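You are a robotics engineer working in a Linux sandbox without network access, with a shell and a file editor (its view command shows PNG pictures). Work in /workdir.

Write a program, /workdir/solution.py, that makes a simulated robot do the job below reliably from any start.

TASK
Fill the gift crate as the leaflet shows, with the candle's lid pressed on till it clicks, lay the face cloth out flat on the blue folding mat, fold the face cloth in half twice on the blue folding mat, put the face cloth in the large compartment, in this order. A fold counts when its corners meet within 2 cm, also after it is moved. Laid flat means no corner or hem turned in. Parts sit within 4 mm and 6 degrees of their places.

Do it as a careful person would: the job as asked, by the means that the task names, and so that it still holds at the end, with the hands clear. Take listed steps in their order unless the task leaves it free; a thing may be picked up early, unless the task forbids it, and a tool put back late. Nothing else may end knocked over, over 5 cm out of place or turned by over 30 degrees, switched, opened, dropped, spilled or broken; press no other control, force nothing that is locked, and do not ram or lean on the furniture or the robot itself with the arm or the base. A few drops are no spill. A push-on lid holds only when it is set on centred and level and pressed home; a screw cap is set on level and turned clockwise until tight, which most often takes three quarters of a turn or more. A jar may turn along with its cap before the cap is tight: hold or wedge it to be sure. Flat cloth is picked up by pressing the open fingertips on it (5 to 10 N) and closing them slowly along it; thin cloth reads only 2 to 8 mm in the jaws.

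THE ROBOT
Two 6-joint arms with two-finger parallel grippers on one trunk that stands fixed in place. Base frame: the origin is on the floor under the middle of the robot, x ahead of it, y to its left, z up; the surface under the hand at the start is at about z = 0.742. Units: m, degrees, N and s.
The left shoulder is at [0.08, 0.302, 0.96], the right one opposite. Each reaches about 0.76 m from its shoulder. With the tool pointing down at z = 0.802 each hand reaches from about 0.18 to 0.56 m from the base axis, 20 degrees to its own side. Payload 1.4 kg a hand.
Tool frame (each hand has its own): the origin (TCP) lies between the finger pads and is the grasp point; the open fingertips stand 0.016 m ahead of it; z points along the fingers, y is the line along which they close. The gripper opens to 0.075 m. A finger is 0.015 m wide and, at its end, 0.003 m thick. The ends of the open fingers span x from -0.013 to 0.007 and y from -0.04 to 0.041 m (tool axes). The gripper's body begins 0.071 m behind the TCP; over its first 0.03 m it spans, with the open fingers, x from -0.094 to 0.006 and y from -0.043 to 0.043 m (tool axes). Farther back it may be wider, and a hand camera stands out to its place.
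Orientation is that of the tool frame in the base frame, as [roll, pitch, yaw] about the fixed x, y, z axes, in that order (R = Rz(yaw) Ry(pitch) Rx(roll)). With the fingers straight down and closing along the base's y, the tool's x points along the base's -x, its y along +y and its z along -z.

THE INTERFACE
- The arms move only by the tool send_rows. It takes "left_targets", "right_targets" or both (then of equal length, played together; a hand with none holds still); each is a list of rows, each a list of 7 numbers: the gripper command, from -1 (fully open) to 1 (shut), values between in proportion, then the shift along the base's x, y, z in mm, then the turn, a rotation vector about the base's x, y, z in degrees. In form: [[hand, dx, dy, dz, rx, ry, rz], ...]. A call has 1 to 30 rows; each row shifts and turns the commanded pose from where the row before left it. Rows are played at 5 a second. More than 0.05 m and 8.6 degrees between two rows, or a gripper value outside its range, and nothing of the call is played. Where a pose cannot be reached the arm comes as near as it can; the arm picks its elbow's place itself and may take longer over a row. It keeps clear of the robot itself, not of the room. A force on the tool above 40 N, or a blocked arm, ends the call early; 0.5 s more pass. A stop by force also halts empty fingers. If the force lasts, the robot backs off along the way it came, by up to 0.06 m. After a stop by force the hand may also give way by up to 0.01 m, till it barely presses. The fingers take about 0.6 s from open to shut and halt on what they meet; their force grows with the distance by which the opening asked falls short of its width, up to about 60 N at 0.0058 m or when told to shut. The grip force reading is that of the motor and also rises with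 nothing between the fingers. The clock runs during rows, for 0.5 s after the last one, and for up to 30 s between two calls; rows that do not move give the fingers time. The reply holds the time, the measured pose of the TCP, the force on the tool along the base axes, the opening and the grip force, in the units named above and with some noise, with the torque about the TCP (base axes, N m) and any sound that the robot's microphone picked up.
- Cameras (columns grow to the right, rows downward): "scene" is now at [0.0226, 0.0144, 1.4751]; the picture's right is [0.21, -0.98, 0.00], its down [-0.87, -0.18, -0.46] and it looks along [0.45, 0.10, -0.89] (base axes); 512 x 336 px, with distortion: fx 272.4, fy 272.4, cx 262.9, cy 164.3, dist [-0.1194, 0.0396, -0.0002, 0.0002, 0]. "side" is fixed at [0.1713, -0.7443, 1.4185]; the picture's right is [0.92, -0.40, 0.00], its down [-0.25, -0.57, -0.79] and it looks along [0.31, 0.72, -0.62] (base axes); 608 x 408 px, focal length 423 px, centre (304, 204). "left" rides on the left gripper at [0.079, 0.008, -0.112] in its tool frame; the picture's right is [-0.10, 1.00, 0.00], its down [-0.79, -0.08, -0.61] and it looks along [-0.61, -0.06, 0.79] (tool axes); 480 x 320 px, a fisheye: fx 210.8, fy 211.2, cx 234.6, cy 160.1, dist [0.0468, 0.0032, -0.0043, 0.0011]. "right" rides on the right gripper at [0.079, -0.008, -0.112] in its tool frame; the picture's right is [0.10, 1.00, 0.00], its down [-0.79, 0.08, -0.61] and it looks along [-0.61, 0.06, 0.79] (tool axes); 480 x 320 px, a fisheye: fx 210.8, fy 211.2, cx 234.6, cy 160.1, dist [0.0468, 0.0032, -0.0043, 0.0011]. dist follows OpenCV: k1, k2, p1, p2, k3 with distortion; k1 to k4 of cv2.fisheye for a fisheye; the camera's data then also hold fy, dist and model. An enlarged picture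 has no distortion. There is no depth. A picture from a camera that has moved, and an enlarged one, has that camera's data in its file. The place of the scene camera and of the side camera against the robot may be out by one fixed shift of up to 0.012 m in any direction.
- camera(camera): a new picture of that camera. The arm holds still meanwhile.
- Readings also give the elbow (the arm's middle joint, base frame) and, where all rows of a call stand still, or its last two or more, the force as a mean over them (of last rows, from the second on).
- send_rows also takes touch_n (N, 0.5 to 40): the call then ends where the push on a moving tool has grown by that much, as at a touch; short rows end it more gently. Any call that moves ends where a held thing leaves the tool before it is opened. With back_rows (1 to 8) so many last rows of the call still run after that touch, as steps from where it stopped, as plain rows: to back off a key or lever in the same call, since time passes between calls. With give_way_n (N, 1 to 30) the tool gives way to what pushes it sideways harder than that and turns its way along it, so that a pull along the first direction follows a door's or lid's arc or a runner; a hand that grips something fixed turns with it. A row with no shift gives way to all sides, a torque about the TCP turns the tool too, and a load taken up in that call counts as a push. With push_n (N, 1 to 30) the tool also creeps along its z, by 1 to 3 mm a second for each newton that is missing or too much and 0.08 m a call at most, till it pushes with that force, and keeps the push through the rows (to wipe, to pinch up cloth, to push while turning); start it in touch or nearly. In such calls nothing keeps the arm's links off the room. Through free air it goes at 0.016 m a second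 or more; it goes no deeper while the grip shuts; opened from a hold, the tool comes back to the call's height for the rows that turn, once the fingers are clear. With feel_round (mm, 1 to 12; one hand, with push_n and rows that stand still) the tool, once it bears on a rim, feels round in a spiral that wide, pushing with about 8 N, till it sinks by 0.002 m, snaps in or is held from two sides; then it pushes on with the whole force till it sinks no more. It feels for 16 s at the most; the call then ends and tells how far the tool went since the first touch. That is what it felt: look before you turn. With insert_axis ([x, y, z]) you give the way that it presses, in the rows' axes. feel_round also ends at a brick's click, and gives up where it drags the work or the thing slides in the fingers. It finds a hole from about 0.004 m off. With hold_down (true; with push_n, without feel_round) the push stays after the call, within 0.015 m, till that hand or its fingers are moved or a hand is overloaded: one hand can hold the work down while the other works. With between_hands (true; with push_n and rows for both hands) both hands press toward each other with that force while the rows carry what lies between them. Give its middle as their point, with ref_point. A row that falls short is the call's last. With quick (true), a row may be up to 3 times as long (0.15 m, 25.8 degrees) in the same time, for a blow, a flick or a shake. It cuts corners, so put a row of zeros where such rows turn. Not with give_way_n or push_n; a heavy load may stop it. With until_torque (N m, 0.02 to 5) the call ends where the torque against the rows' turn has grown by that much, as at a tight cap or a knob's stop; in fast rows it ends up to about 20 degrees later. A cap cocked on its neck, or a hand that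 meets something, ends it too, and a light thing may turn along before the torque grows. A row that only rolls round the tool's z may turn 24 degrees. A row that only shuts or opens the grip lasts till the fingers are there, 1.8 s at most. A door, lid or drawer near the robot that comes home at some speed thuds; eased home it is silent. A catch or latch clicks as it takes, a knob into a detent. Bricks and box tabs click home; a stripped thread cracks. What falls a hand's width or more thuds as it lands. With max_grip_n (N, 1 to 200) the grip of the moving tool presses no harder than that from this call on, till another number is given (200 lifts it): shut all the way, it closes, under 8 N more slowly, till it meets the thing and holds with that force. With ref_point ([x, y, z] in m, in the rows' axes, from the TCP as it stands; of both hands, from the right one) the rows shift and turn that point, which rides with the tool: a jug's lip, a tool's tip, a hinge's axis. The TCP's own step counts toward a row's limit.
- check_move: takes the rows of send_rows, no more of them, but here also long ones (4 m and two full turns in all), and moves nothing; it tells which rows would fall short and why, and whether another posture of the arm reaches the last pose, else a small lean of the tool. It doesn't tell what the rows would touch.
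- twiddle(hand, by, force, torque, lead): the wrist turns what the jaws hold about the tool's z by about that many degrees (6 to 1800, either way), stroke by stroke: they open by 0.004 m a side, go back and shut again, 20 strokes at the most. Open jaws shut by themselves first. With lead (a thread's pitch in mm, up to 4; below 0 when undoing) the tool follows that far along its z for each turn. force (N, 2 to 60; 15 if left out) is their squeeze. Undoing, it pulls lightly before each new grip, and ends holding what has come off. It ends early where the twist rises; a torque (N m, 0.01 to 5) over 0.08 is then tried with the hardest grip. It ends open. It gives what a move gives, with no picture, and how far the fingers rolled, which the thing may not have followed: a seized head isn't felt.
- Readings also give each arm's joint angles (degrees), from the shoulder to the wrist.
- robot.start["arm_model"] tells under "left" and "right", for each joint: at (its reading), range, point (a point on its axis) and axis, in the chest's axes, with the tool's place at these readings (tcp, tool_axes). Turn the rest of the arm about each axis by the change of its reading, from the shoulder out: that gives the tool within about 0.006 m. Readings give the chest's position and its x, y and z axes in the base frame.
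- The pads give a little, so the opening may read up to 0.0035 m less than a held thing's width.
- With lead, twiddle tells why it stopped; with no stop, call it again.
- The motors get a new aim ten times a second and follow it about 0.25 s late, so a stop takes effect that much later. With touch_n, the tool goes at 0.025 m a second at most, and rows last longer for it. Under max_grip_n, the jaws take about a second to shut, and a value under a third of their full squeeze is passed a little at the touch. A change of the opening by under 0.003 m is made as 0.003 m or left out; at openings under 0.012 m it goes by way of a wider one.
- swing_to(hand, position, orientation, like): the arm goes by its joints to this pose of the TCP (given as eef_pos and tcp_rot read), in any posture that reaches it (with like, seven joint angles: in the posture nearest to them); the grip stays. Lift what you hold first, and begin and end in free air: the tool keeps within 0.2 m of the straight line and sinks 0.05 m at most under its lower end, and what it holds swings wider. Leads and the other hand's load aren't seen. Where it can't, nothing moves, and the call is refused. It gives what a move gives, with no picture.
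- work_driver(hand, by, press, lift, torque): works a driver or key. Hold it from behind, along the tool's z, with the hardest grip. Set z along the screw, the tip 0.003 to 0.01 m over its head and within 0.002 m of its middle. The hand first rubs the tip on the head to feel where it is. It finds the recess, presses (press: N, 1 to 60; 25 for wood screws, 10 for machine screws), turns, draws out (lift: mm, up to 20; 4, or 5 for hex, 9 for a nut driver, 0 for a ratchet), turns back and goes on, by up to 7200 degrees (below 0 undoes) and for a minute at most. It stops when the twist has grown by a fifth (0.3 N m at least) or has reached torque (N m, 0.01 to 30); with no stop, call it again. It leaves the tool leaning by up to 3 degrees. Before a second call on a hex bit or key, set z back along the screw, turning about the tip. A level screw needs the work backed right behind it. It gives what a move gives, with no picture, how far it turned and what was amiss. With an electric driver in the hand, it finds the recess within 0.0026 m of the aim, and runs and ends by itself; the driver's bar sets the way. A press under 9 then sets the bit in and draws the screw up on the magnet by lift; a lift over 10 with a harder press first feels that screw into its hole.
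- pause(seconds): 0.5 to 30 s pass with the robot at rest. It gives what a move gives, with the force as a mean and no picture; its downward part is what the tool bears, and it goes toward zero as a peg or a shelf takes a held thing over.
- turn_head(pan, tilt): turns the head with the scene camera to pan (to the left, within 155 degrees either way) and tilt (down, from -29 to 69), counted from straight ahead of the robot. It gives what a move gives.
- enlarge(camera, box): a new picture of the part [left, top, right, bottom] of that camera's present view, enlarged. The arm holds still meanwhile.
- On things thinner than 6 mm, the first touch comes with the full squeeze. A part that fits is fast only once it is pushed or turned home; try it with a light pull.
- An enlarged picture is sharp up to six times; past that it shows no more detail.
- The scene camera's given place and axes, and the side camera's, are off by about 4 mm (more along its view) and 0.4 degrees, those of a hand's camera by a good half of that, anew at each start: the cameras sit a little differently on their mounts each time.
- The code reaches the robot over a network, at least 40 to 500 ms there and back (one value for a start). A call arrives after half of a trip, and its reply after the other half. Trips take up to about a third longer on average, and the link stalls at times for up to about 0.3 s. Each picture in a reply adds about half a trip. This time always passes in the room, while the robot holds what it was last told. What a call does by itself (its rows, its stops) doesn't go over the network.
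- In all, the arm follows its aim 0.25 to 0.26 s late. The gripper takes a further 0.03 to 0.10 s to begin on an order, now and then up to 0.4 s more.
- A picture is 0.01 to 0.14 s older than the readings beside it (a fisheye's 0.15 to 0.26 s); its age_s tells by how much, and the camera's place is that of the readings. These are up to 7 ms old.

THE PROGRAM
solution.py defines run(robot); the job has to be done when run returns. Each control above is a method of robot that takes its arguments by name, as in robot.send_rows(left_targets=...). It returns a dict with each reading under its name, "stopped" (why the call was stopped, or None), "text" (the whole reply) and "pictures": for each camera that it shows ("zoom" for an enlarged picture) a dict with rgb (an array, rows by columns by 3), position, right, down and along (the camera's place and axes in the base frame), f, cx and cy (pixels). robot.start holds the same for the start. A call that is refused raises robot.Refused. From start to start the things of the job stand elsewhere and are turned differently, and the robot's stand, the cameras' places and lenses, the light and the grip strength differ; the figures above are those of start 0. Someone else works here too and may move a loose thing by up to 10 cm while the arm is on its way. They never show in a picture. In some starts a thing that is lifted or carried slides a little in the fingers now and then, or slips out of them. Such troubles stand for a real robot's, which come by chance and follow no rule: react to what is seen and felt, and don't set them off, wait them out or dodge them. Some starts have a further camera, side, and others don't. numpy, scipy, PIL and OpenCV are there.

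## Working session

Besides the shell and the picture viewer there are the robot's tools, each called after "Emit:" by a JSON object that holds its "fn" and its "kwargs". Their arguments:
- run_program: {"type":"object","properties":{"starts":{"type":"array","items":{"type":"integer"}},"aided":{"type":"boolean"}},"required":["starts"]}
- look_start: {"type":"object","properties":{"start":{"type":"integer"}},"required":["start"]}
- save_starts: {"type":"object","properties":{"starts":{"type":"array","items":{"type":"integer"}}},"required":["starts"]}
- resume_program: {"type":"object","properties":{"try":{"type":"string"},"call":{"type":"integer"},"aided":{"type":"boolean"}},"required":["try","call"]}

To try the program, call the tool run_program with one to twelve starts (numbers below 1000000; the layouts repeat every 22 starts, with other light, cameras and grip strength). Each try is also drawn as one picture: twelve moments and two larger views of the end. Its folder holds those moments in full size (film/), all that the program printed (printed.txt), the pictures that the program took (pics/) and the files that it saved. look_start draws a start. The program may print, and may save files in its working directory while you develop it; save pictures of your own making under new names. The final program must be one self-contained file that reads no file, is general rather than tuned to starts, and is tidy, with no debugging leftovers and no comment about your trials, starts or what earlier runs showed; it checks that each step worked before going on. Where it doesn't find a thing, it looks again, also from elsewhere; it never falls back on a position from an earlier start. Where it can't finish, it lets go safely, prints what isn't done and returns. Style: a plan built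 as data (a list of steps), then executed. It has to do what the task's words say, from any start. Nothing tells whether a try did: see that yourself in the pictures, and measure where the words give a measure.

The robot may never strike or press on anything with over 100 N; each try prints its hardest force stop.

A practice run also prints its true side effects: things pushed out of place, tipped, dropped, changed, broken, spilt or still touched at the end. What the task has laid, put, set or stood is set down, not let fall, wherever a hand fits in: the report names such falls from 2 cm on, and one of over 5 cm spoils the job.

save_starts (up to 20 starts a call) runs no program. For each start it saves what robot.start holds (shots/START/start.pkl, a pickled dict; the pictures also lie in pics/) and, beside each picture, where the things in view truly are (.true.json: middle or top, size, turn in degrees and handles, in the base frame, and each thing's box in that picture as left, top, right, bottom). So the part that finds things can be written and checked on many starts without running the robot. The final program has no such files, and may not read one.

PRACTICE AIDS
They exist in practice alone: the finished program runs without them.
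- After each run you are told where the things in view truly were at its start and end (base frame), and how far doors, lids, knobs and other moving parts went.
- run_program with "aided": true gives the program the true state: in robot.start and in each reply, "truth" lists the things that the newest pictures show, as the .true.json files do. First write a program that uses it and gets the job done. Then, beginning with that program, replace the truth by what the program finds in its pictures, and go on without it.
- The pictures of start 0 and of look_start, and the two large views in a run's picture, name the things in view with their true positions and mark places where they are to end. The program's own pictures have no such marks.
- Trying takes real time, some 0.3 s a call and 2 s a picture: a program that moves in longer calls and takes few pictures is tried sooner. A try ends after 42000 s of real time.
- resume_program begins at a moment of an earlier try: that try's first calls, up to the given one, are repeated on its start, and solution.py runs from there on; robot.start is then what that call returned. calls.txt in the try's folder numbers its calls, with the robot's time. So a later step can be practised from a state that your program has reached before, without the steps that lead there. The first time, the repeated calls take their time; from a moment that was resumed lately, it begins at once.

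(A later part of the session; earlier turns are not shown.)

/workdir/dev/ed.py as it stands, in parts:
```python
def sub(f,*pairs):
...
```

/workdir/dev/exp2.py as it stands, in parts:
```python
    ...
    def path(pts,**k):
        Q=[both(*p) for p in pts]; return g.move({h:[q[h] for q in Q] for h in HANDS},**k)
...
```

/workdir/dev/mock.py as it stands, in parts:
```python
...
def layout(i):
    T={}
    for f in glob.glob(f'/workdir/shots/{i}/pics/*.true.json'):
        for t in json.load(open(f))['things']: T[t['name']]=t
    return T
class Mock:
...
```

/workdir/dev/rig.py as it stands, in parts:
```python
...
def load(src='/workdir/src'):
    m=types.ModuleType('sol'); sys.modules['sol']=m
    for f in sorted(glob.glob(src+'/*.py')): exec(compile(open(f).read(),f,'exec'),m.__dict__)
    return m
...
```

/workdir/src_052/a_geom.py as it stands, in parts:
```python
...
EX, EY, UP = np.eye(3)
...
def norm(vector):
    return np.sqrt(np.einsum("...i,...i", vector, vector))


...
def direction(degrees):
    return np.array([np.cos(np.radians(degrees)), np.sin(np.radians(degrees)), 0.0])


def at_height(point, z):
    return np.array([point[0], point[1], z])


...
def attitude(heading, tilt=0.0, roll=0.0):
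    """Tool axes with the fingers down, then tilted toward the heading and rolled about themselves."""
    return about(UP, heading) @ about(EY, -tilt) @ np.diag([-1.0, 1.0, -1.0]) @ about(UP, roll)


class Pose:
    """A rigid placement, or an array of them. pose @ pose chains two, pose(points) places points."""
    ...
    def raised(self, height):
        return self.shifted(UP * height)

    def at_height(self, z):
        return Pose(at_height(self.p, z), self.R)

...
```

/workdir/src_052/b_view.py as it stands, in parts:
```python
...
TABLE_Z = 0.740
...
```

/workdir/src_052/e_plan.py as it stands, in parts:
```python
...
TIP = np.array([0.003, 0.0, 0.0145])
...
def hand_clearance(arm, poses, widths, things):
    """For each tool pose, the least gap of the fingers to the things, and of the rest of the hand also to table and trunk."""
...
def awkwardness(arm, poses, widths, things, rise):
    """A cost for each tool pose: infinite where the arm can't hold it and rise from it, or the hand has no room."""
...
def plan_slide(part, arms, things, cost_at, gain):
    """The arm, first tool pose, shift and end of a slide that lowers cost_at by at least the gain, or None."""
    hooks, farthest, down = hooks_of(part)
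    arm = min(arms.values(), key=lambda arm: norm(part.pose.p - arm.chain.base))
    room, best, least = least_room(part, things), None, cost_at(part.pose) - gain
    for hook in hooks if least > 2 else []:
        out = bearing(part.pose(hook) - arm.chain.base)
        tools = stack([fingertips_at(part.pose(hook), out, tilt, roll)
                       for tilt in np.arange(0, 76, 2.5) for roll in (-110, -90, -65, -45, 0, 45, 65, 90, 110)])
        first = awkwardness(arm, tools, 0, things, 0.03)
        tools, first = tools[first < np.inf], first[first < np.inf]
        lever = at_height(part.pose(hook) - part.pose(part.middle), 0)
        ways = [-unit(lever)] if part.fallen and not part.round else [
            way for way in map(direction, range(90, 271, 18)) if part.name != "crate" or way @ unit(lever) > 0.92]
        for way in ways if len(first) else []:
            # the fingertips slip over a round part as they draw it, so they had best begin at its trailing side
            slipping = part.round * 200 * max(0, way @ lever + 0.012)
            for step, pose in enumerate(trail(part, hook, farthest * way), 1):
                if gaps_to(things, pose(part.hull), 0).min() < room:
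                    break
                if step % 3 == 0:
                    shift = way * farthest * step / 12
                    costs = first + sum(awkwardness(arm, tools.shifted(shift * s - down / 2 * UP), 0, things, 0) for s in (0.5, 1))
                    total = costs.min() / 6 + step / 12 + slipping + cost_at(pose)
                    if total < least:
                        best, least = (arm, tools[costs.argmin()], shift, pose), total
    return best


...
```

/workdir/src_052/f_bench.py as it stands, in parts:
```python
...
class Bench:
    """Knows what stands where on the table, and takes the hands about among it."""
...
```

View /workdir/view/a.png

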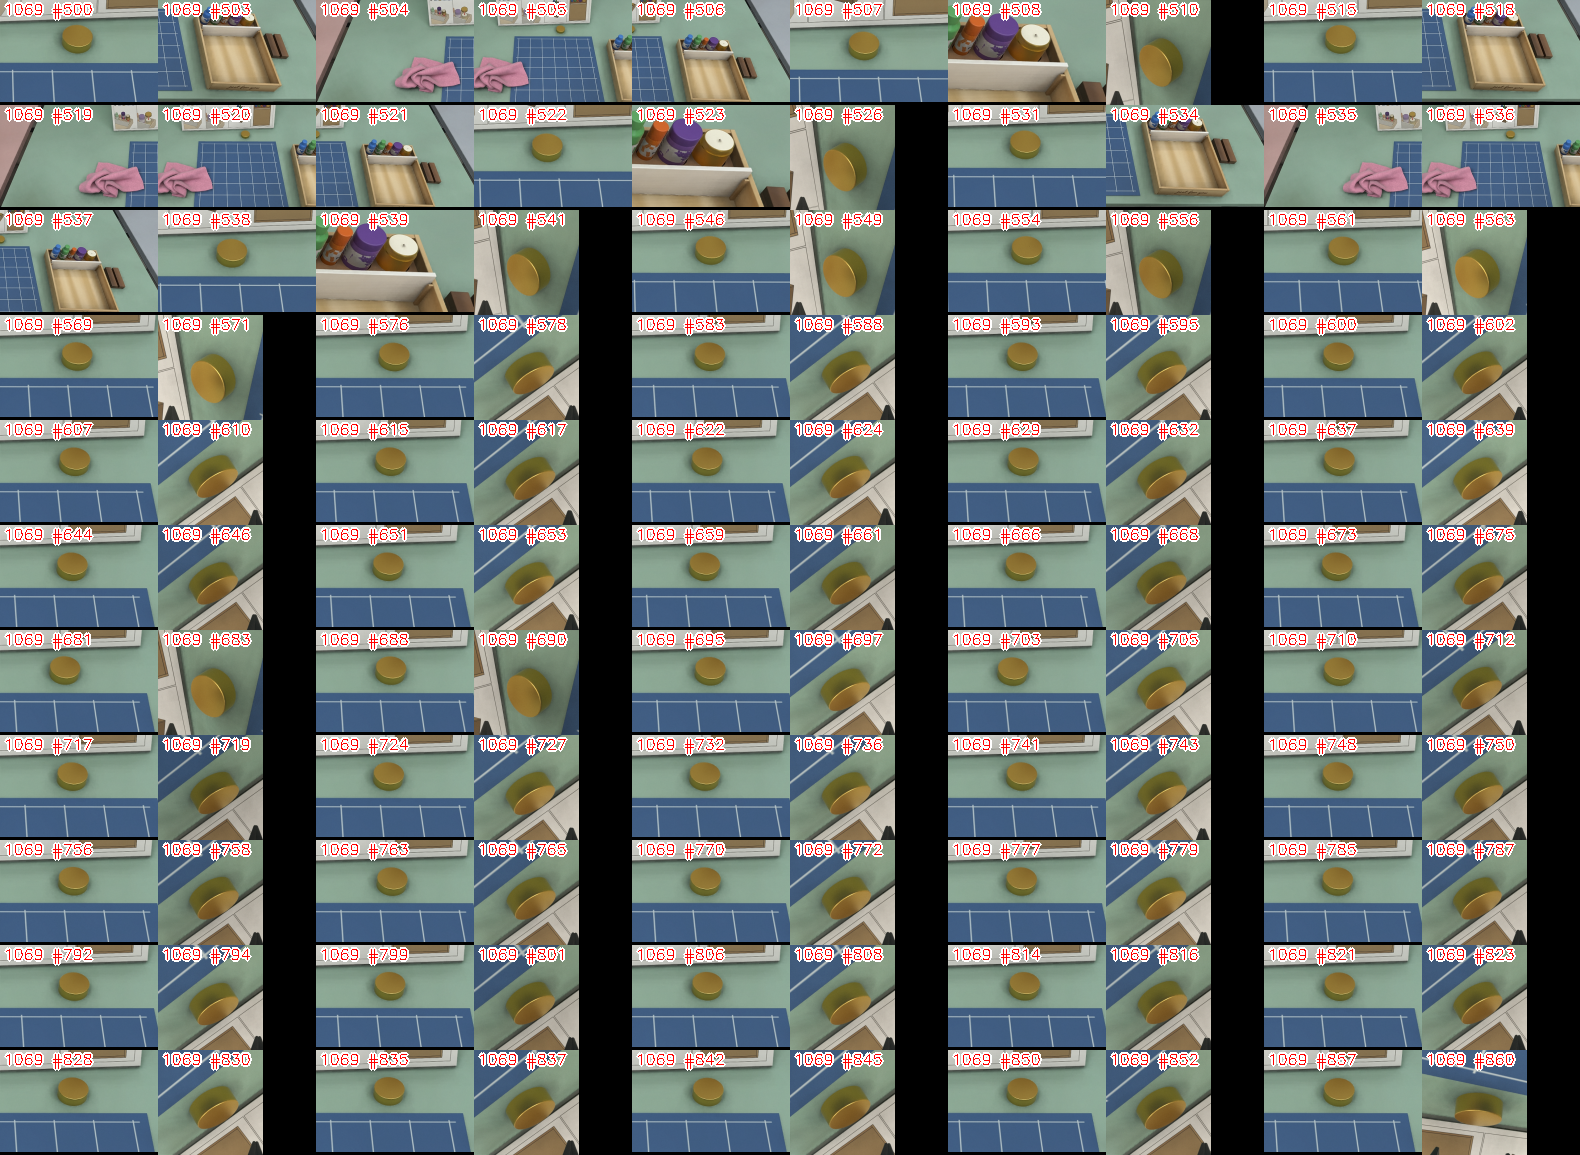

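```bash
cd /workdir && sed -n '1,/^def hooks_of/p' src/e_plan.py; sed -n '/^def plan_drag/,$p' src/e_plan.py; grep -n "lid" src/c_parts.py
```

```text
# ---------------------------------------------------------------- planning

TIP = np.array([0.003, 0.0, 0.0145])
TRUNK_X, TRUNK_Z = 0.168, 0.9

# sections of a finger in the tool's axes, in millimetres: z, front x, back x, thickness
FINGER = ((14.5, 6, -3, 2.5), (9, 7, -8.5, 4), (4, 7, -13, 5), (-3, 7, -20, 6), (-11, 7, -27, 8),
          (-20, 9, -36, 11), (-30, 11, -46, 17), (-40, 14, -60, 24), (-55, 18, -88, 31))


def hand_balls(hand):
    """Balls that cover the shut hand: their centres, their radii, and how they move as the jaws open."""
    balls = [(x, side * thick / 2, z, thick / 2, side / 2) for z, front, back, thick in FINGER
             for x in np.linspace(back + thick / 2.5, front - thick / 2.5, 5) for side in (-1, 1)]
    balls += [(-44 + 40 * np.cos(angle), 38 * np.sin(angle), -81, 10, 0) for angle in np.arange(14) * np.pi / 7]
    balls += [(-44, 0, z, 34, 0) for z in (-105, -145, -185)] + [(x, 0, -126, 9, 0) for x in (10, 35, 60)]
    balls += [(84, y - 8 * SIDE[hand], -124, 15, 0) for y in (-7, 7)]
    balls = np.array(balls, float)
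    centres = balls[:, :3] / 1000
    return centres, balls[:, 3] / 1000 + 0.025 * np.maximum(norm(centres) - 0.03, 0), balls[:, 4:] * EY


HAND_BALLS = {hand: hand_balls(hand) for hand in HANDS}


def gaps_to(things, points, radii):
    """How far each ball is from the nearest of the things, up to 0.03."""
    radii = np.broadcast_to(radii, points.shape[:-1])
    gaps = np.full(radii.shape, 0.03)
    for thing in things:
        near = (np.abs(thing.pose.local(points) - thing.middle) - thing.half).max(-1) < radii + 0.03
        gaps[near] = np.minimum(gaps[near], thing.distance(points[near]) - radii[near])
    return gaps


def hand_clearance(arm, poses, widths, things):
    """For each tool pose, the least gap of the fingers to the things, and of the rest of the hand also to table and trunk."""
    centres, radii, opens = HAND_BALLS[arm.hand]
    points = poses(centres + np.reshape(widths, (-1, 1, 1)) * opens)
    gaps, ends = gaps_to(things, points, radii), centres[:, 2] > -0.025
    x, z = points[..., 0] - arm.errors[9], points[..., 2]
    room = np.minimum(z - MAT_Z, np.maximum(x - TRUNK_X, z - TRUNK_Z)) - radii
    return gaps[:, ends].min(1), np.minimum(gaps, room)[:, ~ends].min(1)


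def hand_gaps(poses):
    """For each pair of tool poses, given by hand, how near the two hands come to each other."""
    left, right = (poses[hand](HAND_BALLS[hand][0]) for hand in HANDS)
    return (norm(left[:, :, None] - right[:, None]) - HAND_BALLS["left"][1][:, None] - HAND_BALLS["right"][1]).min((1, 2))


def awkwardness(arm, poses, widths, things, rise):
    """A cost for each tool pose: infinite where the arm can't hold it and rise from it, or the hand has no room."""
    margin = np.minimum(arm.margin(poses), arm.margin(poses.raised(rise)))
    costs, fine = np.full(len(margin), np.inf), margin > 0.3
    if fine.any():
        poses = poses[fine]
        fingers, body = hand_clearance(arm, poses, np.broadcast_to(widths, fine.shape)[fine], things)
        twist = np.abs(arm.chain.inverse(poses)[0] - arm.chain.limits.mean(1))[:, 4:].sum(1)
        costs[fine] = np.where((fingers > -0.001) & (body > -0.002), 0, np.inf) + 0.25 * twist ** 2 + (
            np.exp(-margin[fine, None] / (4, 16)).sum(1) * 2 + 4 * np.exp(-fingers / 0.002) + 6 * np.exp(-body / 0.006))
    return costs


def fingertips_at(point, heading, tilt, roll=0.0):
    """The tool's pose with the fingertips at the point, set forward so that the pads bear right above it."""
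    axes = attitude(heading, tilt, roll)
    return Pose(point + 0.00019 * np.clip(tilt - 21, -34, 34) * direction(heading) - axes @ TIP, axes)


@dataclass
class Hold:
    """The tool's pose and tilt in a part's frame, the width between the jaws, and how much wider they may open."""
    tool: Pose
    tilt: float
    width: float
    spare: float
    cost: float


def hold_at(point, heading, tilt, width, spare, cost):
    """A hold from lengths in millimetres."""
    return Hold(fingertips_at(np.array(point) / 1000, heading, tilt), tilt, width / 1000, spare / 1000,
                cost + ((tilt - 15) / 40) ** 2)


# where round parts may be taken: height of the fingertips, width there, and a cost for a poor grip
GRIPS = {"shower gel": ((70.5, 18.6, 0.6), (46, 28, 0), (36, 28, 0.3)),
         "lotion": ((70.5, 18.6, 0.6), (46, 28, 0), (36, 28, 0.3)),
         "lip balm": ((58, 18, 0.6), (50, 18, 0), (36, 18, 0.3)),
         "bath salts": ((53, 34, 0.8), (47, 34, 0), (34, 34, 0.3)),
         "candle": ((38, 35.2, 3), (28, 38, 0.6), (24, 38, 0)),
         "lid": ((6.5, 39.2, 1.5), (4, 39.2, 0))}

# where shut fingertips take hold of a part to slide it over the table, how far it may be slid, and how far they bear down
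HOOKS = {"crate": ([(-0.106, 0, 0.030), (-0.106, 0.075, 0.030)], 0.042, 0.0),
         "insert": ([(x / 1000, 0, 0.020) for x, radius in HOLES.values() if radius > 12], 0.12, 0.0),
         "lid": (np.array([(8, 0, 13), (2, 12, 13), (2, -12, 13), (0, 0, 13), (-8, 0, 13), (-14, 0, 13)]) / 1000, 0.06, 0.012)}


def hooks_of(part):
def plan_drag(part, arms, things, spot):
    """The arm, the width of its jaws, the tool's pose and the shift that take the lying part nearer to the spot, or None."""
    middle, hull, room = part.pose(part.middle), part.pose(part.hull), least_room(part, things)
    shifts = [length * direction(angle) for length in (0.04, 0.08, 0.12) for angle in range(0, 360, 30)]
    shifts = [shift for shift in shifts if norm(middle + shift - spot) < norm(middle - spot)
              and gaps_to(things, hull + np.linspace(0 * shift, shift, 9)[:, None], 0).min() > room]
    best, least = None, np.inf
    for arm, width, along in product(arms.values(), np.linspace(2 * part.half[0] + 0.012, FULL_OPENING, 3), (0, -0.6, 0.6)):
        axes = np.array([attitude(bearing(middle - arm.chain.base) + turn, tilt, roll)
                         for turn in (-30, 0, 30) for tilt in range(0, 66, 5) for roll in range(-120, 121, 15)])
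        tips = part.pose(part.middle * (1 + along)) + 0.004 * axes[:, :, 2]
        tools = Pose(tips - axes @ TIP, axes)[tips[:, 2] - np.abs(axes[:, 2, 1]) * width / 2 > MAT_Z]
        skew = np.abs(tools.R[:, :, 1] @ part.pose.R[:, 2])
        first = awkwardness(arm, tools, width, things + [part], 0.03) + 8 * skew * np.sqrt(1 - skew ** 2 + 1e-9)
        tools, first = tools[np.argsort(first)[:12]], np.sort(first)[:12]
        for shift in shifts if (first < np.inf).any() else []:
            costs = first + 4 * abs(along) + 30 * norm(middle + shift - spot)
            costs += sum(awkwardness(arm, tools.shifted(shift * s), width, things, 0.03) for s in (0.5, 1)) / 4
            if costs.min() < least:
                best, least = (arm, width, tools[costs.argmin()], shift), costs.min()
    return best


@dataclass
class Station:
    """A point of a stroke with cloth.

    It gives the place of the fingertips (the lower one's height), the bearing from the inner to the outer finger,
    how far the tips lean that way, by how many degrees these two may give, the width of the jaws,
    and the hand's best tilt about the line between the fingers, with its leeway.
    """
    point: np.ndarray
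    facing: float
    lean: float = 0.0
    give: tuple = (30, 30)
    width: float = 0.004
    tilt: tuple = (20, 35)


def plan_stroke(arm, stations, things):
    """The cost and the tool's poses of the way that keeps closest to the stations; the cost is infinite if there is none."""
    def turns(axis, angles):
        return np.array([about(axis, angle) for angle in angles])

    def clear(a, b):
        centres, radii, _ = HAND_BALLS[arm.hand]
        body, way = centres[:, 2] < -0.07, stack([a.toward(b, share) for share in np.linspace(0, 1, 9)])
        return gaps_to(things, way(centres[body]), radii[body]).min() > 0.007

    def follow(heading):
        total, poses, before = 0.0, [], None
        for station in stations:
            spans = [np.linspace(-give, give, 7 if give else 1) for give in station.give] + [np.arange(-20, 60, 7.5)]
            axes = (turns(UP, station.facing + spans[0])[:, None, None] @ turns(-EY, station.lean + spans[1])[:, None]
                    @ np.array([attitude(heading, tilt) for tilt in spans[2]])).reshape(-1, 3, 3)
            choices = np.stack(np.meshgrid(*spans, indexing="ij"), -1).reshape(-1, 3)
            tools = Pose(station.point - axes @ TIP + np.abs(axes[:, 2, 1:2]) * station.width / 2 * UP, axes)
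            costs = awkwardness(arm, tools, station.width, things, -0.006)
            costs += norm((choices - (0, 0, station.tilt[0])) / (25, 25, station.tilt[1])) ** 2
            costs += 0 if before is None else norm((choices - before) / 25) ** 2
            best = next((i for i in np.argsort(costs)[:40] if clear(poses[-1] if poses else tools[i].raised(0.07), tools[i])), None)
            if best is None or costs[best] == np.inf:
                return np.inf, poses
            total, before = total + costs[best], choices[best]
            poses.append(tools[best])
        return total / len(stations), poses

    return min(map(follow, (-90, 90)), key=lambda way: way[0])


def plan_way(arm, target, things):
    """Tool poses, a row apart, of the lowest way to the target that keeps the hand and its load clear."""
    def between(a, b, stride):
        q_a, q_b = arm.joints_for(a)[0], arm.joints_for(b)[0]
        middle = arm.pose_at((q_a + q_b) / 2)
        length = max(max(norm(end.p - middle.p), end.angle_to(middle) / 175) for end in (a, b))
        return [arm.pose_at(q) for q in np.linspace(q_a, q_b, int(2 * length / stride + 1.95))]

    start, width = arm.aim, max(arm.opening, 0.06 * (arm.load is None))
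    for lift in np.arange(0, 0.2, 0.015):
        a, b = (end.at_height(max(end.p[2], min(start.p[2], target.p[2]) + lift)) for end in (start, target))
        poses = stack(between(a, b, 0.015))
        gap = np.min(hand_clearance(arm, poses, width, things))
        if arm.load:
            points = poses(arm.held(arm.load.hull))
            gap = min(gap, gaps_to(things, points, 0.004).min(), points[..., 2].min() - MAT_Z)
        if gap > 0.014 and poses.p[:, 2].min() > MAT_Z + 0.025:
            break
    return [pose for ends in ((start, a), (a, b), (b, target)) for pose in between(*ends, 0.04)[1:]]
6:class Solid:
55:    """A solid from its spans in millimetres; a single number is a half width."""
57:    return Solid((low + high) / 2, np.abs(high - low) / 2, is_round)
65:    """Solids whose top edges are the borders of a label or a cap."""
73:    `drawn` are the solids whose edges show in pictures, `rims` those of which only the top edge shows.
77:    solids: list
85:        self.drawn = self.drawn or self.solids
86:        self.round = self.solids[0].round
87:        self.half = np.max([solid.centre + solid.half for solid in self.solids], 0) * (1, 1, 0.5)
90:        self.hull = np.concatenate([solid.rim(end, 0.008) for solid in self.drawn for end in (-1, 1)])[:, :3]
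98:        return np.max([np.min([solid.distance(local) for solid in self.solids], 0)]
110:        return np.any([solid.blocks(points, ends) for solid in self.solids], 0)
116:        outline = np.concatenate([solid.rim(end, spacing, ease) for solid in self.drawn for end in (-1, 1)]
117:                                 + [solid.sides(pose.local(eye), spacing) for solid in self.drawn])
121:        edges = np.concatenate([outline] + [solid.rim(1, spacing) for solid in self.rims])
142:    walls = [solid for s in (-1, 1) for solid in (
156:        Part("lid", "gold", [cylinder(19.6, (0, 12.7))]))}
270:    axes = {"crate": [], "divider": [], "lid": [], "insert": [UP, EX, EY]}.get(part.name, [EY])
```

```bash
cd /workdir && cat dev/mock.py; cat dev/x_whole.py; cat dev/slides.py; grep -l "SLIDE lid" runs/04*/log.txt runs/035*/log.txt runs/031*/log.txt 2>/dev/null | while read f; do echo $f $(grep -c "SLIDE lid" $f); done
```

```text
"""kinematic dry run with perfect perception"""
import sys; sys.path.insert(0,'/workdir/dev')
from instr import *
import json
from scipy.spatial.transform import Rotation as Rot
def layout(i):
    T={}
    for f in glob.glob(f'/workdir/shots/{i}/pics/*.true.json'):
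        for t in json.load(open(f))['things']: T[t['name']]=t
    return T
class Mock:
    Refused=RuntimeError
    def __init__(s,S,i,verbose):
        s.S=S; s.start=pickle.load(open(f'/workdir/shots/{i}/start.pkl','rb')); s.n=0; s.clock=0; s.truth={}; s.v=verbose; s.i=i
        s.P={h:S.read_pose(s.start,h) for h in S.HANDS}; s.o={h:.075 for h in S.HANDS}; s.stop={h:0 for h in S.HANDS}; s.worst=1
    def log(s,*a):
        t=' '.join(str(x) for x in a)
        if s.v or any(k in t for k in('SLIDE','PRINT','HIT')): print(s.i,'[%d %.0f]'%(s.n,s.clock),t)
    def reply(s):
        r=dict(stopped=None,text=s.__dict__.pop('snd',''),pictures={})
        for h,P in s.P.items(): r.update({h+'_eef_pos':P.p,h+'_tcp_rot':Rot.from_matrix(P.R).as_euler('xyz',True),h+'_opening':s.o[h],h+'_wrist_force':[0,0,0],h+'_joint angles':0})
        return r
    def send_rows(s,**k):
        S=s.S; s.n+=1
        for h in S.HANDS:
            for r in k.get(h+'_targets',[]):
                assert S.norm(np.array(r[1:4]))<=50 and S.norm(np.array(r[4:]))<=8.6,r
                s.P[h]=S.Pose(s.P[h].p+np.array(r[1:4])/1000,S.rotation(np.radians(r[4:]))@s.P[h].R); s.o[h]=max((1-r[0])*.0375,s.stop[h])
                a=s.b.arms[h]; T=a.pose_at(a.chain.inverse(s.P[h])[0])
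                for t in s.b.things(a.load):
                    f,b=S.hand_clearance(a,S.stack([T]),s.o[h],[t]); l=S.gaps_to([t],(T@a.held)(a.load.hull),0).min() if a.load and t.name!=S.FITS[a.load.name].host and t.name not in('holder','candle') else 1
                    if min(f[0]+.007*(s.o[h]<.001),b[0],l)<-.0025: s.log('HIT',h,t.name,f,b,l)
        s.clock+=.5+.2*max(len(k.get(h+'_targets',[])) for h in S.HANDS)
        if 'push_n' in k: s.snd='heard: snap'
        if 'feel_round' in k: s.P['right']=s.P['right'].raised(-.008)
        return s.reply()
    def swing_to(s,**k): return s.reply()
    pause=swing_to
def dry(i,verbose=False,shift=0):
    S=load(); T=layout(i); m=Mock(S,i,verbose); b=m.b=S.Bench(m); os.chdir('/tmp')
    for a in b.arms.values(): a.errors[9]=shift/1000; a.errors[3]=np.radians(shift/4.4)
    S.GEAR_PLAY[:]=0
    for a in b.arms.values(): a.friction*=0
    S.track=lambda v,p,g,u,o=():S.Sighting(g,1.,100)
    S.Rig.look=lambda *a,**k:types.SimpleNamespace(pose=S.Pose())
    w=instrument(S,m,{}); b.mat=S.level(T['blue folding mat']['top'])
    w(S.Packer,'pick',pre=lambda self,p,c:m.stop.__setitem__(c.arm.hand,c.hold.width))
    w(S.Packer,'let_go',post=lambda r,self,a:m.stop.__setitem__(a.hand,0))
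    for n,p in b.parts.items(): t=T[NAMES[n]]; p.pose=S.level(S.at_height(t['centre'],t['foot_top_z'][0]),t['yaw']+90*(n=='crate'))
    b.fixtures['holder'].pose=b.parts['divider'].pose.at_height(.74); b.fixtures['heap'].pose=S.level(S.at_height(T['face cloth']['centre'],.74))
    b.fixtures['leaflet'].pose=S.level(b.mat([.29+.08*(i==19),0,0]))@S.Pose(R=S.about(S.EY,15))
    b.rig.move(S.PARKED); k=S.Packer(b); t=time.process_time()
    try:
        for n in('divider','insert','lip balm','lotion','shower gel','candle','bath salts','lid'): k.pack(n)
    except S.Failed as e: print('FAILED',e)
    print(i,'clock %.0f cpu %.1f'%(m.clock,time.process_time()-t))
if __name__=='__main__':
    if len(sys.argv)>2: dry(int(sys.argv[2]),True,float(sys.argv[1]))
    else:
        for i in eval(os.environ.get('L','range(22)')): dry(i,False,float(sys.argv[1]))
from clothlog import *
def whole(rec,seconds=900,troubles=9,keep=None,extra=None):
    b=begin(rec,seconds,troubles); say=log_cloth(rec,b,False); B=S.Bench; w=rec.wrap
    if extra: extra(rec,b,say)
    for n in('spread','fold','stow'): w(S.Folder,n,pre=lambda f,*a,n=n:(rec.log(n.upper(),*a),save_state(rec,b)))
    for n in('by_two_corners','by_top_corners','by_one_corner','by_diagonal','by_tip'): w(S.Folder,n,pre=lambda f,*a,n=n:rec.log(' ',n,*[getattr(k,'__name__',k) for k in a],'len %.0f'%(1000*f.outline.longest_way()[1])))
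    w(S.Outline,'fold_error',post=lambda r,*a:rec.log('  fold_error %.1f'%(1000*r)))
    w(S.Packer,'pack',pre=lambda k,n:save_state(rec,b))
    def once(r): S.Bench=B; return b
    if keep:
        mp=S.make_plan; S.make_plan=lambda *a:[mp(*a)[i] for i in keep]
    S.Bench=once; S.run(rec)
CLOTH=(0,1,11,12,13,14)
def extra(rec,b,say):
    force={'f2':START%3!=0,'st':True}; fe=S.Outline.fold_error; F=S.Folder; fo,st=F.fold,F.stow; now=['']
    def err(o,L):
        e=fe(o,L)
        if L==4 and force.get(now[0]): force[now[0]]=False; rec.log('  FORCED'); return .05
        return e
    S.Outline.fold_error=err
    F.fold=lambda f,L:(now.__setitem__(0,'f%d'%L),fo(f,L)); F.stow=lambda f:(now.__setitem__(0,'st'),st(f))
@trial
def run(rec):
    whole(rec,1500,12)
"""in-hand slides: first measure after a carry"""
import glob,re,sys,numpy as np
N=0
for d in sorted(glob.glob('/workdir/runs/0[1-9]*_start*')):
    try: L=open(d+'/log.txt').read().split('\n')
    except: continue
    if d.split('/')[-1]<'017': continue
    cur=None; st=0; out=[]; by={}
    for l in L:
        m=re.match(r'\[(\d+) (\d+)s\] +(\S+) ?(.*)',l)
        if not m: continue
        if m[3]=='PACK': cur=m[4]
        if m[3] in('SEAT','SET_DOWN'): st=1; N+=1
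        if m[3] in('LET_GO','FREE_HANDS'): st=0
        t=re.match(r'(.*) q (\S+) moved \[(.*?)\] (\S+)° err \[(.*?)\]',m[4]) if m[3]=='track' else None
        if st and t and t[1]==cur: by.setdefault((int(m[1]),cur),[]).append((float(t[2]),np.array(t[3].split(),float),float(t[4]),np.array(t[5].split(),float)))
    last=-99
    for (n,c),v in by.items():
        s=v[-1] if len(v)>1 and v[-1][0]>v[-2][0]+.12 else v[-2] if len(v)>1 else v[0]
        if c!='divider' and (np.linalg.norm(s[1])>6 or s[2]>6 or np.linalg.norm(s[3])>8 or s[0]<.42) and n>last+25:
            last=n; out.append('#%d %s q%.2f mv %s %.0f° err %s'%(n,c,s[0],s[1].round().astype(int),s[2],s[3].round().astype(int)))
    if out: print(d.split('/')[-1].replace('start',''),'; '.join(out[:4]))
print(N,'carries')
runs/045_start585/log.txt 48
runs/045_start591/log.txt 1
runs/046_start607/log.txt 12
runs/046_start613/log.txt 6
runs/048_start619/log.txt 15
runs/048_start635/log.txt 5
runs/035_start459/log.txt 7
runs/031_start387/log.txt 2
```

```bash
cd /workdir/dev && grep -n "def attitude" -A8 ../src/*.py && cat > reach.py <<'E'
from mock import *
S=load(); m=Mock(S,13,0); b=S.Bench(m); a=b.arms['right']; from itertools import product
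for k in('np','Pose','attitude','direction','TIP','awkwardness','UP','stack','TABLE_Z','MAT_Z'): globals()[k]=getattr(S,k)
def far(z,rolls,width,turns=(0,),h=20):
    best=(0,)
    P=list(product(np.arange(45,89,1.5),rolls,turns)); R=np.array([attitude(h+u,t,r) for t,r,u in P])
    for d in np.arange(.62,.75,.002):
        p=S.at_height(a.chain.base+d*direction(h),TABLE_Z+z); T=Pose(p-R@TIP,R)
        c=awkwardness(a,T,width,[],.02); ok=c<np.inf
        if ok.any(): best=(round(d,3),P[c.argmin()],c.min().round(1))
    return best
print(a.chain.base)
print('pinch z4',far(.004,(0,),.05)); print('pinch z6.5',far(.0065,(0,),.05)); print('pinch z9',far(.009,(0,),.05))
for z in(.004,.008,.013):
    print(z,'any roll',far(z,range(-120,121,15),0))
    for r in(0,30,45,60,75,90): print('    roll',r,far(z,(r,-r),0))
for i in(13,19):
    T=layout(i); c=T['candle lid']['centre']; print(i,c,T['blue folding mat']['top'],[S.norm((c-x.chain.base)[:2]).round(3) for x in b.arms.values()])
for i in range(22):
    T=layout(i); c=T['candle lid']['centre']; print(i,min(S.norm((c-x.chain.base)[:2]).round(3) for x in b.arms.values()),end='; ')
E
python3 reach.py; grep -h "SLIDE lid" -A7 ../runs/046_start607/log.txt | cut -c1-170 | grep -v FIND | head -70
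```

```text
../src/a_geom.py:74:def attitude(heading, tilt=0.0, roll=0.0):
../src/a_geom.py-75-    """Tool axes with the fingers down, then tilted toward the heading and rolled about themselves."""
../src/a_geom.py-76-    return about(UP, heading) @ about(EY, -tilt) @ np.diag([-1.0, 1.0, -1.0]) @ about(UP, roll)
../src/a_geom.py-77-
../src/a_geom.py-78-
../src/a_geom.py-79-class Pose:
../src/a_geom.py-80-    """A rigid placement, or an array of them. pose @ pose chains two, pose(points) places points."""
../src/a_geom.py-81-
../src/a_geom.py-82-    def __init__(self, p=(0, 0, 0), R=None):
[ 0.0601 -0.2999  0.919 ]
pinch z4 (np.float64(0.708), (np.float64(54.0), 0, 0), np.float64(9.2))
pinch z6.5 (np.float64(0.714), (np.float64(55.5), 0, 0), np.float64(11.9))
pinch z9 (np.float64(0.714), (np.float64(55.5), 0, 0), np.float64(9.1))
0.004 any roll (np.float64(0.746), (np.float64(63.0), -90, 0), np.float64(9.5))
    roll 0 (np.float64(0.708), (np.float64(54.0), 0, 0), np.float64(9.2))
    roll 30 (np.float64(0.72), (np.float64(57.0), 30, 0), np.float64(8.5))
    roll 45 (np.float64(0.734), (np.float64(61.5), 45, 0), np.float64(9.3))
    roll 60 (np.float64(0.746), (np.float64(67.5), 60, 0), np.float64(10.7))
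    roll 75 (np.float64(0.746), (np.float64(66.0), -75, 0), np.float64(9.7))
    roll 90 (np.float64(0.746), (np.float64(63.0), -90, 0), np.float64(9.5))
0.008 any roll (np.float64(0.748), (np.float64(66.0), -75, 0), np.float64(7.3))
    roll 0 (np.float64(0.714), (np.float64(55.5), 0, 0), np.float64(10.1))
    roll 30 (np.float64(0.724), (np.float64(58.5), 30, 0), np.float64(8.3))
    roll 45 (np.float64(0.738), (np.float64(63.0), 45, 0), np.float64(9.4))
    roll 60 (np.float64(0.748), (np.float64(67.5), 60, 0), np.float64(7.8))
    roll 75 (np.float64(0.748), (np.float64(66.0), -75, 0), np.float64(7.3))
    roll 90 (np.float64(0.748), (np.float64(64.5), -90, 0), np.float64(8.2))
0.013 any roll (np.float64(0.748), (np.float64(67.5), -75, 0), np.float64(4.8))
    roll 0 (np.float64(0.718), (np.float64(57.0), 0, 0), np.float64(8.8))
    roll 30 (np.float64(0.728), (np.float64(60.0), 30, 0), np.float64(7.4))
    roll 45 (np.float64(0.74), (np.float64(64.5), 45, 0), np.float64(7.7))
    roll 60 (np.float64(0.748), (np.float64(69.0), 60, 0), np.float64(5.2))
    roll 75 (np.float64(0.748), (np.float64(67.5), -75, 0), np.float64(4.8))
    roll 90 (np.float64(0.748), (np.float64(64.5), -90, 0), np.float64(5.3))
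13 [0.719, -0.077, 0.746] [0.53, -0.085, 0.742] [np.float64(0.759), np.float64(0.696)]
19 [0.783, 0.232, 0.746] [0.48, -0.035, 0.742] [np.float64(0.726), np.float64(0.897)]
0 0.56; 1 0.497; 2 0.475; 3 0.611; 4 0.598; 5 0.397; 6 0.642; 7 0.477; 8 0.509; 9 0.652; 10 0.602; 11 0.434; 12 0.539; 13 0.696; 14 0.585; 15 0.532; 16 0.666; 17 0.554; 18 0.564; 19 0.726; 20 0.558; 21 0.573; [346 531s]  SLIDE lid right [ 8.  14.3 13. ] [ 0.79  0.3  -0.54] [ -0. -60.   0.] to [ 0.71  -0.127  0.74 ] 0
[347 538s]    travel r [ 0.706 -0.054  0.792] m 8.5 lag [ 0.05  0.19  0.48 -0.56  0.38 -0.45] o 0.0
[348 538s]    track lid q 0.78 moved [-5.8  0.8 -1.4] 0.6° err [-6.1  1.5 -1.1] lean 0.6/0
[349 540s]    guide r z 0.7605 off [-0.8 -1.   0. ] [-0.1  0.2  0. ] F [-4. -2.  3.] o 0.0
[350 544s]    guide r z 0.7485 off [-0.6 -1.8 -1.6] [ 0.1  0.1 -0.1] F [ 6.  2. -2.] o 0.0
[351 546s]    guide r z 0.7955 off [ 1.8  0.2 -1.3] [0.2 0.1 0.2] F [ 5.  2. -2.] o 0.0
[353 551s]    track lid q 0.19 moved [-3.  10.3 -0.1] 0.0° err [ -3.6 -44.    0.1] lean 0.0/0
--
[362 551s]  SLIDE lid right [ 8.1 14.2 12.8] [ 0.79  0.29 -0.54] [ -0. -60.   0.] to [ 0.71  -0.132  0.741] 0
[363 561s]    travel r [ 0.706 -0.059  0.793] m 10.0 lag [ 0.17 -0.09  0.88 -1.47  0.48 -0.73] o 0.0
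[364 561s]    track lid q 0.80 moved [-4.3  1.2 -2.5] 0.6° err [-5.1  1.4 -1. ] lean 1.8/0
[365 563s]    guide r z 0.7607 off [ 0.3 -0.6  0.9] [ 0.1 -0.  -0.1] F [-5. -2.  2.] o 0.0
[366 567s]    guide r z 0.7487 off [-0.4 -1.5 -0.6] [-0.1 -0.1  0.1] F [ 5.  2. -2.] o 0.0
[367 569s]    guide r z 0.7957 off [-0.8 -0.5  0.1] [ 0.1 -0.   0.4] F [ 4.  1. -2.] o 0.0
[369 574s]    track lid q 0.07 moved [-3.  -1.2 -0. ] 0.0° err [ -0.  -60.9   1.5] lean 2.0/0
--
[527 750s]  SLIDE lid right [ 7.3 19.5  1.4] [ 0.92  0.09 -0.38] [-60.   0.   0.] to [ 0.729 -0.224  0.779] -10
[528 763s]    travel r [ 0.781 -0.223  0.849] m 7.0 lag [ 0.03  0.27  0.01 -0.81  0.4  -0.63] o 0.0
[529 763s]    track lid q 0.17 moved [ -4.8 -12.1  -6.5] 0.6° err [  75.5 -170.7   27.8] lean 82.5/0
[529 763s] PRINT lid: the lid is no longer where it was
[529 763s]  FREE_HANDS
[531 765s]    grip {'right': (0.012, 0.012, 0.2)}
[534 771s]    track crate q 0.89 moved [0. 0. 0.] 0.0° err [ 0.7 -0.2 -1. ] yaw -0.3 lean 0.0/0
--
[544 771s]  SLIDE lid right [ 7.3 19.5  1.4] [ 0.92  0.09 -0.38] [-60.   0.   0.] to [ 0.73  -0.225  0.779] -10
[545 784s]    travel r [ 0.782 -0.223  0.849] m 6.1 lag [ 0.09 -0.04  0.57 -1.25  0.37 -0.54] o 0.0
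[546 784s]    track lid q 0.17 moved [  3.4 -10.4  -1.5] 1.4° err [  85.  -169.3   32.6] lean 81.1/0
[546 784s] PRINT lid: the lid is no longer where it was
[546 784s]  FREE_HANDS
[548 786s]    grip {'right': (0.012, 0.012, 0.0)}
[551 791s]    track crate q 0.89 moved [-0.  0.  0.] 0.0° err [ 0.7 -0.2 -0.9] yaw -0.3 lean 0.0/0
--
[561 791s]  SLIDE lid right [ 7.3 19.5  4.6] [ 0.92  0.09 -0.38] [-60.   0.   0.] to [ 0.732 -0.225  0.779] -10
[562 804s]    travel r [ 0.783 -0.226  0.849] m 5.6 lag [ 0.11  0.71 -0.78 -0.39  0.27 -0.61] o 0.0
[563 804s]    track lid q 0.15 moved [ 5.1 -6.5 -1. ] 1.7° err [  88.2 -165.6   33.1] lean 82.7/0
[563 804s] PRINT lid: the lid is no longer where it was
[563 804s]  FREE_HANDS
[565 806s]    grip {'right': (0.012, 0.012, 0.1)}
[568 812s]    track crate q 0.89 moved [ 0. -0. -0.] 0.0° err [ 0.7 -0.2 -0.9] yaw -0.3 lean 0.0/0
--
[578 812s]  SLIDE lid right [ 7.3 19.5  7.8] [ 0.92  0.09 -0.38] [-60.   0.   0.] to [ 0.733 -0.225  0.779] -10
[579 824s]    travel r [ 0.784 -0.23   0.848] m 5.5 lag [ 0.16  0.22 -0.01 -0.95  0.42 -0.75] o 0.0008
[580 824s]    track lid q 0.13 moved [ 4.2 -6.1 -1.3] 1.1° err [  88.3 -165.4   32.6] lean 82.2/0
[580 824s] PRINT lid: the lid is no longer where it was
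[580 824s]  FREE_HANDS
[582 827s]    grip {'right': (0.0128, 0.0127, 0.1)}
[585 832s]    track crate q 0.89 moved [-0.1  0.   0. ] 0.0° err [ 0.6 -0.2 -0.9] yaw -0.3 lean 0.0/0
--
[595 832s]  SLIDE lid right [ 7.3 19.5  7.8] [ 0.92  0.09 -0.38] [-60.   0.   0.] to [ 0.733 -0.225  0.779] -10
[596 845s]    travel r [ 0.784 -0.23   0.848] m 5.4 lag [ 0.16  0.19 -0.14 -0.66  0.41 -0.45] o 0.0
[597 845s]    track lid q 0.15 moved [-10.5   2.2  -2.1] 1.6° err [  73.8 -157.1   31.7] lean 82.7/0
[597 845s] PRINT lid: the lid is no longer where it was
[597 845s]  FREE_HANDS
[599 847s]    grip {'right': (0.012, 0.012, 0.0)}
[602 853s]    track crate q 0.90 moved [ 0.1 -0.   0. ] 0.0° err [ 0.7 -0.2 -0.9] yaw -0.3 lean 0.0/0
--
[603 853s]  SLIDE lid right [ 7.3 19.5  7.8] [ 0.92  0.09 -0.38] [-60.   0.   0.] to [ 0.732 -0.225  0.779] -10
[604 862s]    travel r [ 0.783 -0.23   0.848] m 5.9 lag [ 0.12  0.58 -0.97 -0.08  0.55 -0.72] o 0.0
[605 862s]    track lid q 0.13 moved [ 2.6 -8.3 -0.3] 0.2° err [  86.2 -167.6   33.3] lean 82.1/0
[605 862s] PRINT lid: the lid is no longer where it was
[605 862s]  FREE_HANDS
[607 864s]    grip {'right': (0.012, 0.012, 0.0)}
[610 870s]    track crate q 0.90 moved [-0.   0.   0.1] 0.0° err [ 0.7 -0.2 -0.9] yaw -0.3 lean 0.0/0
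--
[620 870s]  SLIDE lid right [ 7.3 19.5  7.8] [ 0.92  0.09 -0.38] [-60.   0.   0.] to [ 0.733 -0.225  0.779] -10
[621 882s]    travel r [ 0.784 -0.23   0.848] m 5.1 lag [ 0.2   0.14 -0.05 -0.68  0.47 -0.44] o 0.0
[622 882s]    track lid q 0.11 moved [ 2.7 -7.4  1.8] 0.7° err [  87.3 -166.9   35.3] lean 82.2/0
[622 882s] PRINT lid: the lid is no longer where it was
[622 882s]  FREE_HANDS
[624 884s]    grip {'right': (0.012, 0.012, 0.1)}
```

```bash
cd /workdir && python3 - <<'E'
import sys; sys.path.insert(0,'dev')
from ed import sub
sub('src/e_plan.py','''         "lid": (np.array([(8, 0, 13), (2, 12, 13), (2, -12, 13), (0, 0, 13), (-8, 0, 13), (-14, 0, 13)]) / 1000, 0.06, 0.012)}''',
'''         "lid": ([0.013 * UP + 0.026 * direction(angle) for angle in range(-90, 91, 30)]
                 + [(x / 1000, 0, 0.013) for x in (18, 8, 0, -8, -14)], 0.08, 0.011)}''',
'''        tools, first = tools[first < np.inf], first[first < np.inf]
        lever = at_height''','''        first -= part.round * 1000 * np.minimum(hand_clearance(arm, tools.raised(-down / 2), 0, [part])[0], 0)
        tools, first = tools[first < np.inf], first[first < np.inf]
        lever = at_height''',
'''            # the fingertips slip over a round part as they draw it, so they had best begin at its trailing side
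            slipping = part.round * 200 * max(0, way @ lever + 0.012)
''','''            # the fingertips slip over the top of a round part, so they had best get down beside it, on its trailing side
            slipping = part.round * 200 * max(0, way @ lever + (0.012 if part.fallen else 0.022))
''')
E
cd dev; grep -n "SLIDE" instr.py; for s in -25 -15 0 15; do echo shift $s; L="[13,19,16,9]" timeout 280 python3 mock.py $s 2>&1 | grep -v "SLIDE crate\|SLIDE insert"; done
```

```text
< truncated: earlier output is in /tmp/bash_jobs.1000/4f520514a3fc/stdout >
ght [ 5.7 29.  13. ] [ 0.83  0.31 -0.46] [ -0. -80.   0.] to [ 0.719 -0.157  0.74 ] -7
13 [168 434]  SLIDE lid right [ 5.7 29.  13. ] [ 0.83  0.31 -0.46] [ -0. -80.   0.] to [ 0.719 -0.157  0.74 ] -7
13 [173 452]  SLIDE lid right [ 5.7 29.  13. ] [ 0.83  0.31 -0.46] [ -0. -80.   0.] to [ 0.719 -0.157  0.74 ] -7
13 [178 471]  SLIDE lid right [ 5.7 29.  13. ] [ 0.83  0.31 -0.46] [ -0. -80.   0.] to [ 0.719 -0.157  0.74 ] -7
13 [183 489]  SLIDE lid right [ 5.7 29.  13. ] [ 0.83  0.31 -0.46] [ -0. -80.   0.] to [ 0.719 -0.157  0.74 ] -7
13 [188 507]  SLIDE lid right [ 5.7 29.  13. ] [ 0.83  0.31 -0.46] [ -0. -80.   0.] to [ 0.719 -0.157  0.74 ] -7
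13 [193 525]  SLIDE lid right [ 5.7 29.  13. ] [ 0.83  0.31 -0.46] [ -0. -80.   0.] to [ 0.719 -0.157  0.74 ] -7
13 [198 543]  SLIDE lid right [ 5.7 29.  13. ] [ 0.83  0.31 -0.46] [ -0. -80.   0.] to [ 0.719 -0.157  0.74 ] -7
13 [203 561]  SLIDE lid right [ 5.7 29.  13. ] [ 0.83  0.31 -0.46] [ -0. -80.   0.] to [ 0.719 -0.157  0.74 ] -7
13 [208 579]  SLIDE lid right [ 5.7 29.  13. ] [ 0.83  0.31 -0.46] [ -0. -80.   0.] to [ 0.719 -0.157  0.74 ] -7
13 [213 597]  SLIDE lid right [ 5.7 29.  13. ] [ 0.83  0.31 -0.46] [ -0. -80.   0.] to [ 0.719 -0.157  0.74 ] -7
13 [218 615]  SLIDE lid right [ 5.7 29.  13. ] [ 0.83  0.31 -0.46] [ -0. -80.   0.] to [ 0.719 -0.157  0.74 ] -7
FAILED the lid does not sit in its place
13 clock 633 cpu 64.0
19 [125 263]  SLIDE lid left [22.2 -5.2 13. ] [ 0.86 -0.06 -0.5 ] [-76.1 -24.7   0. ] to [0.707 0.207 0.74 ] 122
19 [130 281]  SLIDE lid left [22.2 -5.2 13. ] [ 0.86 -0.06 -0.5 ] [-76.1 -24.7   0. ] to [0.707 0.207 0.74 ] 122
19 [135 299]  SLIDE lid left [22.2 -5.2 13. ] [ 0.86 -0.06 -0.5 ] [-76.1 -24.7   0. ] to [0.707 0.207 0.74 ] 122
19 [140 316]  SLIDE lid left [22.2 -5.2 13. ] [ 0.86 -0.06 -0.5 ] [-76.1 -24.7   0. ] to [0.707 0.207 0.74 ] 122
19 [145 334]  SLIDE lid left [22.2 -5.2 13. ] [ 0.86 -0.06 -0.5 ] [-76.1 -24.7   0. ] to [0.707 0.207 0.74 ] 122
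19 [150 352]  SLIDE lid left [22.2 -5.2 13. ] [ 0.86 -0.06 -0.5 ] [-76.1 -24.7   0. ] to [0.707 0.207 0.74 ] 122
19 [155 369]  SLIDE lid left [22.2 -5.2 13. ] [ 0.86 -0.06 -0.5 ] [-76.1 -24.7   0. ] to [0.707 0.207 0.74 ] 122
19 [160 387]  SLIDE lid left [22.2 -5.2 13. ] [ 0.86 -0.06 -0.5 ] [-76.1 -24.7   0. ] to [0.707 0.207 0.74 ] 122
19 [165 405]  SLIDE lid left [22.2 -5.2 13. ] [ 0.86 -0.06 -0.5 ] [-76.1 -24.7   0. ] to [0.707 0.207 0.74 ] 122
19 [170 423]  SLIDE lid left [22.2 -5.2 13. ] [ 0.86 -0.06 -0.5 ] [-76.1 -24.7   0. ] to [0.707 0.207 0.74 ] 122
19 [175 440]  SLIDE lid left [22.2 -5.2 13. ] [ 0.86 -0.06 -0.5 ] [-76.1 -24.7   0. ] to [0.707 0.207 0.74 ] 122
19 [180 458]  SLIDE lid left [22.2 -5.2 13. ] [ 0.86 -0.06 -0.5 ] [-76.1 -24.7   0. ] to [0.707 0.207 0.74 ] 122
19 [185 476]  SLIDE lid left [22.2 -5.2 13. ] [ 0.86 -0.06 -0.5 ] [-76.1 -24.7   0. ] to [0.707 0.207 0.74 ] 122
19 [190 493]  SLIDE lid left [22.2 -5.2 13. ] [ 0.86 -0.06 -0.5 ] [-76.1 -24.7   0. ] to [0.707 0.207 0.74 ] 122
19 [195 511]  SLIDE lid left [22.2 -5.2 13. ] [ 0.86 -0.06 -0.5 ] [-76.1 -24.7   0. ] to [0.707 0.207 0.74 ] 122
19 [200 529]  SLIDE lid left [22.2 -5.2 13. ] [ 0.86 -0.06 -0.5 ] [-76.1 -24.7   0. ] to [0.707 0.207 0.74 ] 122
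19 [205 546]  SLIDE lid left [22.2 -5.2 13. ] [ 0.86 -0.06 -0.5 ] [-76.1 -24.7   0. ] to [0.707 0.207 0.74 ] 122
19 [210 564]  SLIDE lid left [22.2 -5.2 13. ] [ 0.86 -0.06 -0.5 ] [-76.1 -24.7   0. ] to [0.707 0.207 0.74 ] 122
19 [215 582]  SLIDE lid left [22.2 -5.2 13. ] [ 0.86 -0.06 -0.5 ] [-76.1 -24.7   0. ] to [0.707 0.207 0.74 ] 122
19 [220 600]  SLIDE lid left [22.2 -5.2 13. ] [ 0.86 -0.06 -0.5 ] [-76.1 -24.7   0. ] to [0.707 0.207 0.74 ] 122
FAILED the lid does not sit in its place
19 clock 617 cpu 107.0
16 [130 282]  SLIDE lid left [19.4 21.9 13. ] [ 0.82 -0.07 -0.57] [-64.7 -47.    0. ] to [0.657 0.176 0.74 ] 1
16 [135 298]  SLIDE lid left [19.4 21.9 13. ] [ 0.82 -0.07 -0.57] [-64.7 -47.    0. ] to [0.657 0.176 0.74 ] 1
16 clock 363 cpu 57.8
9 clock 298 cpu 15.0
shift -15
shift 0
Still running in the background as job /tmp/bash_jobs.1000/4f520514a3fc (pid 27478).
```

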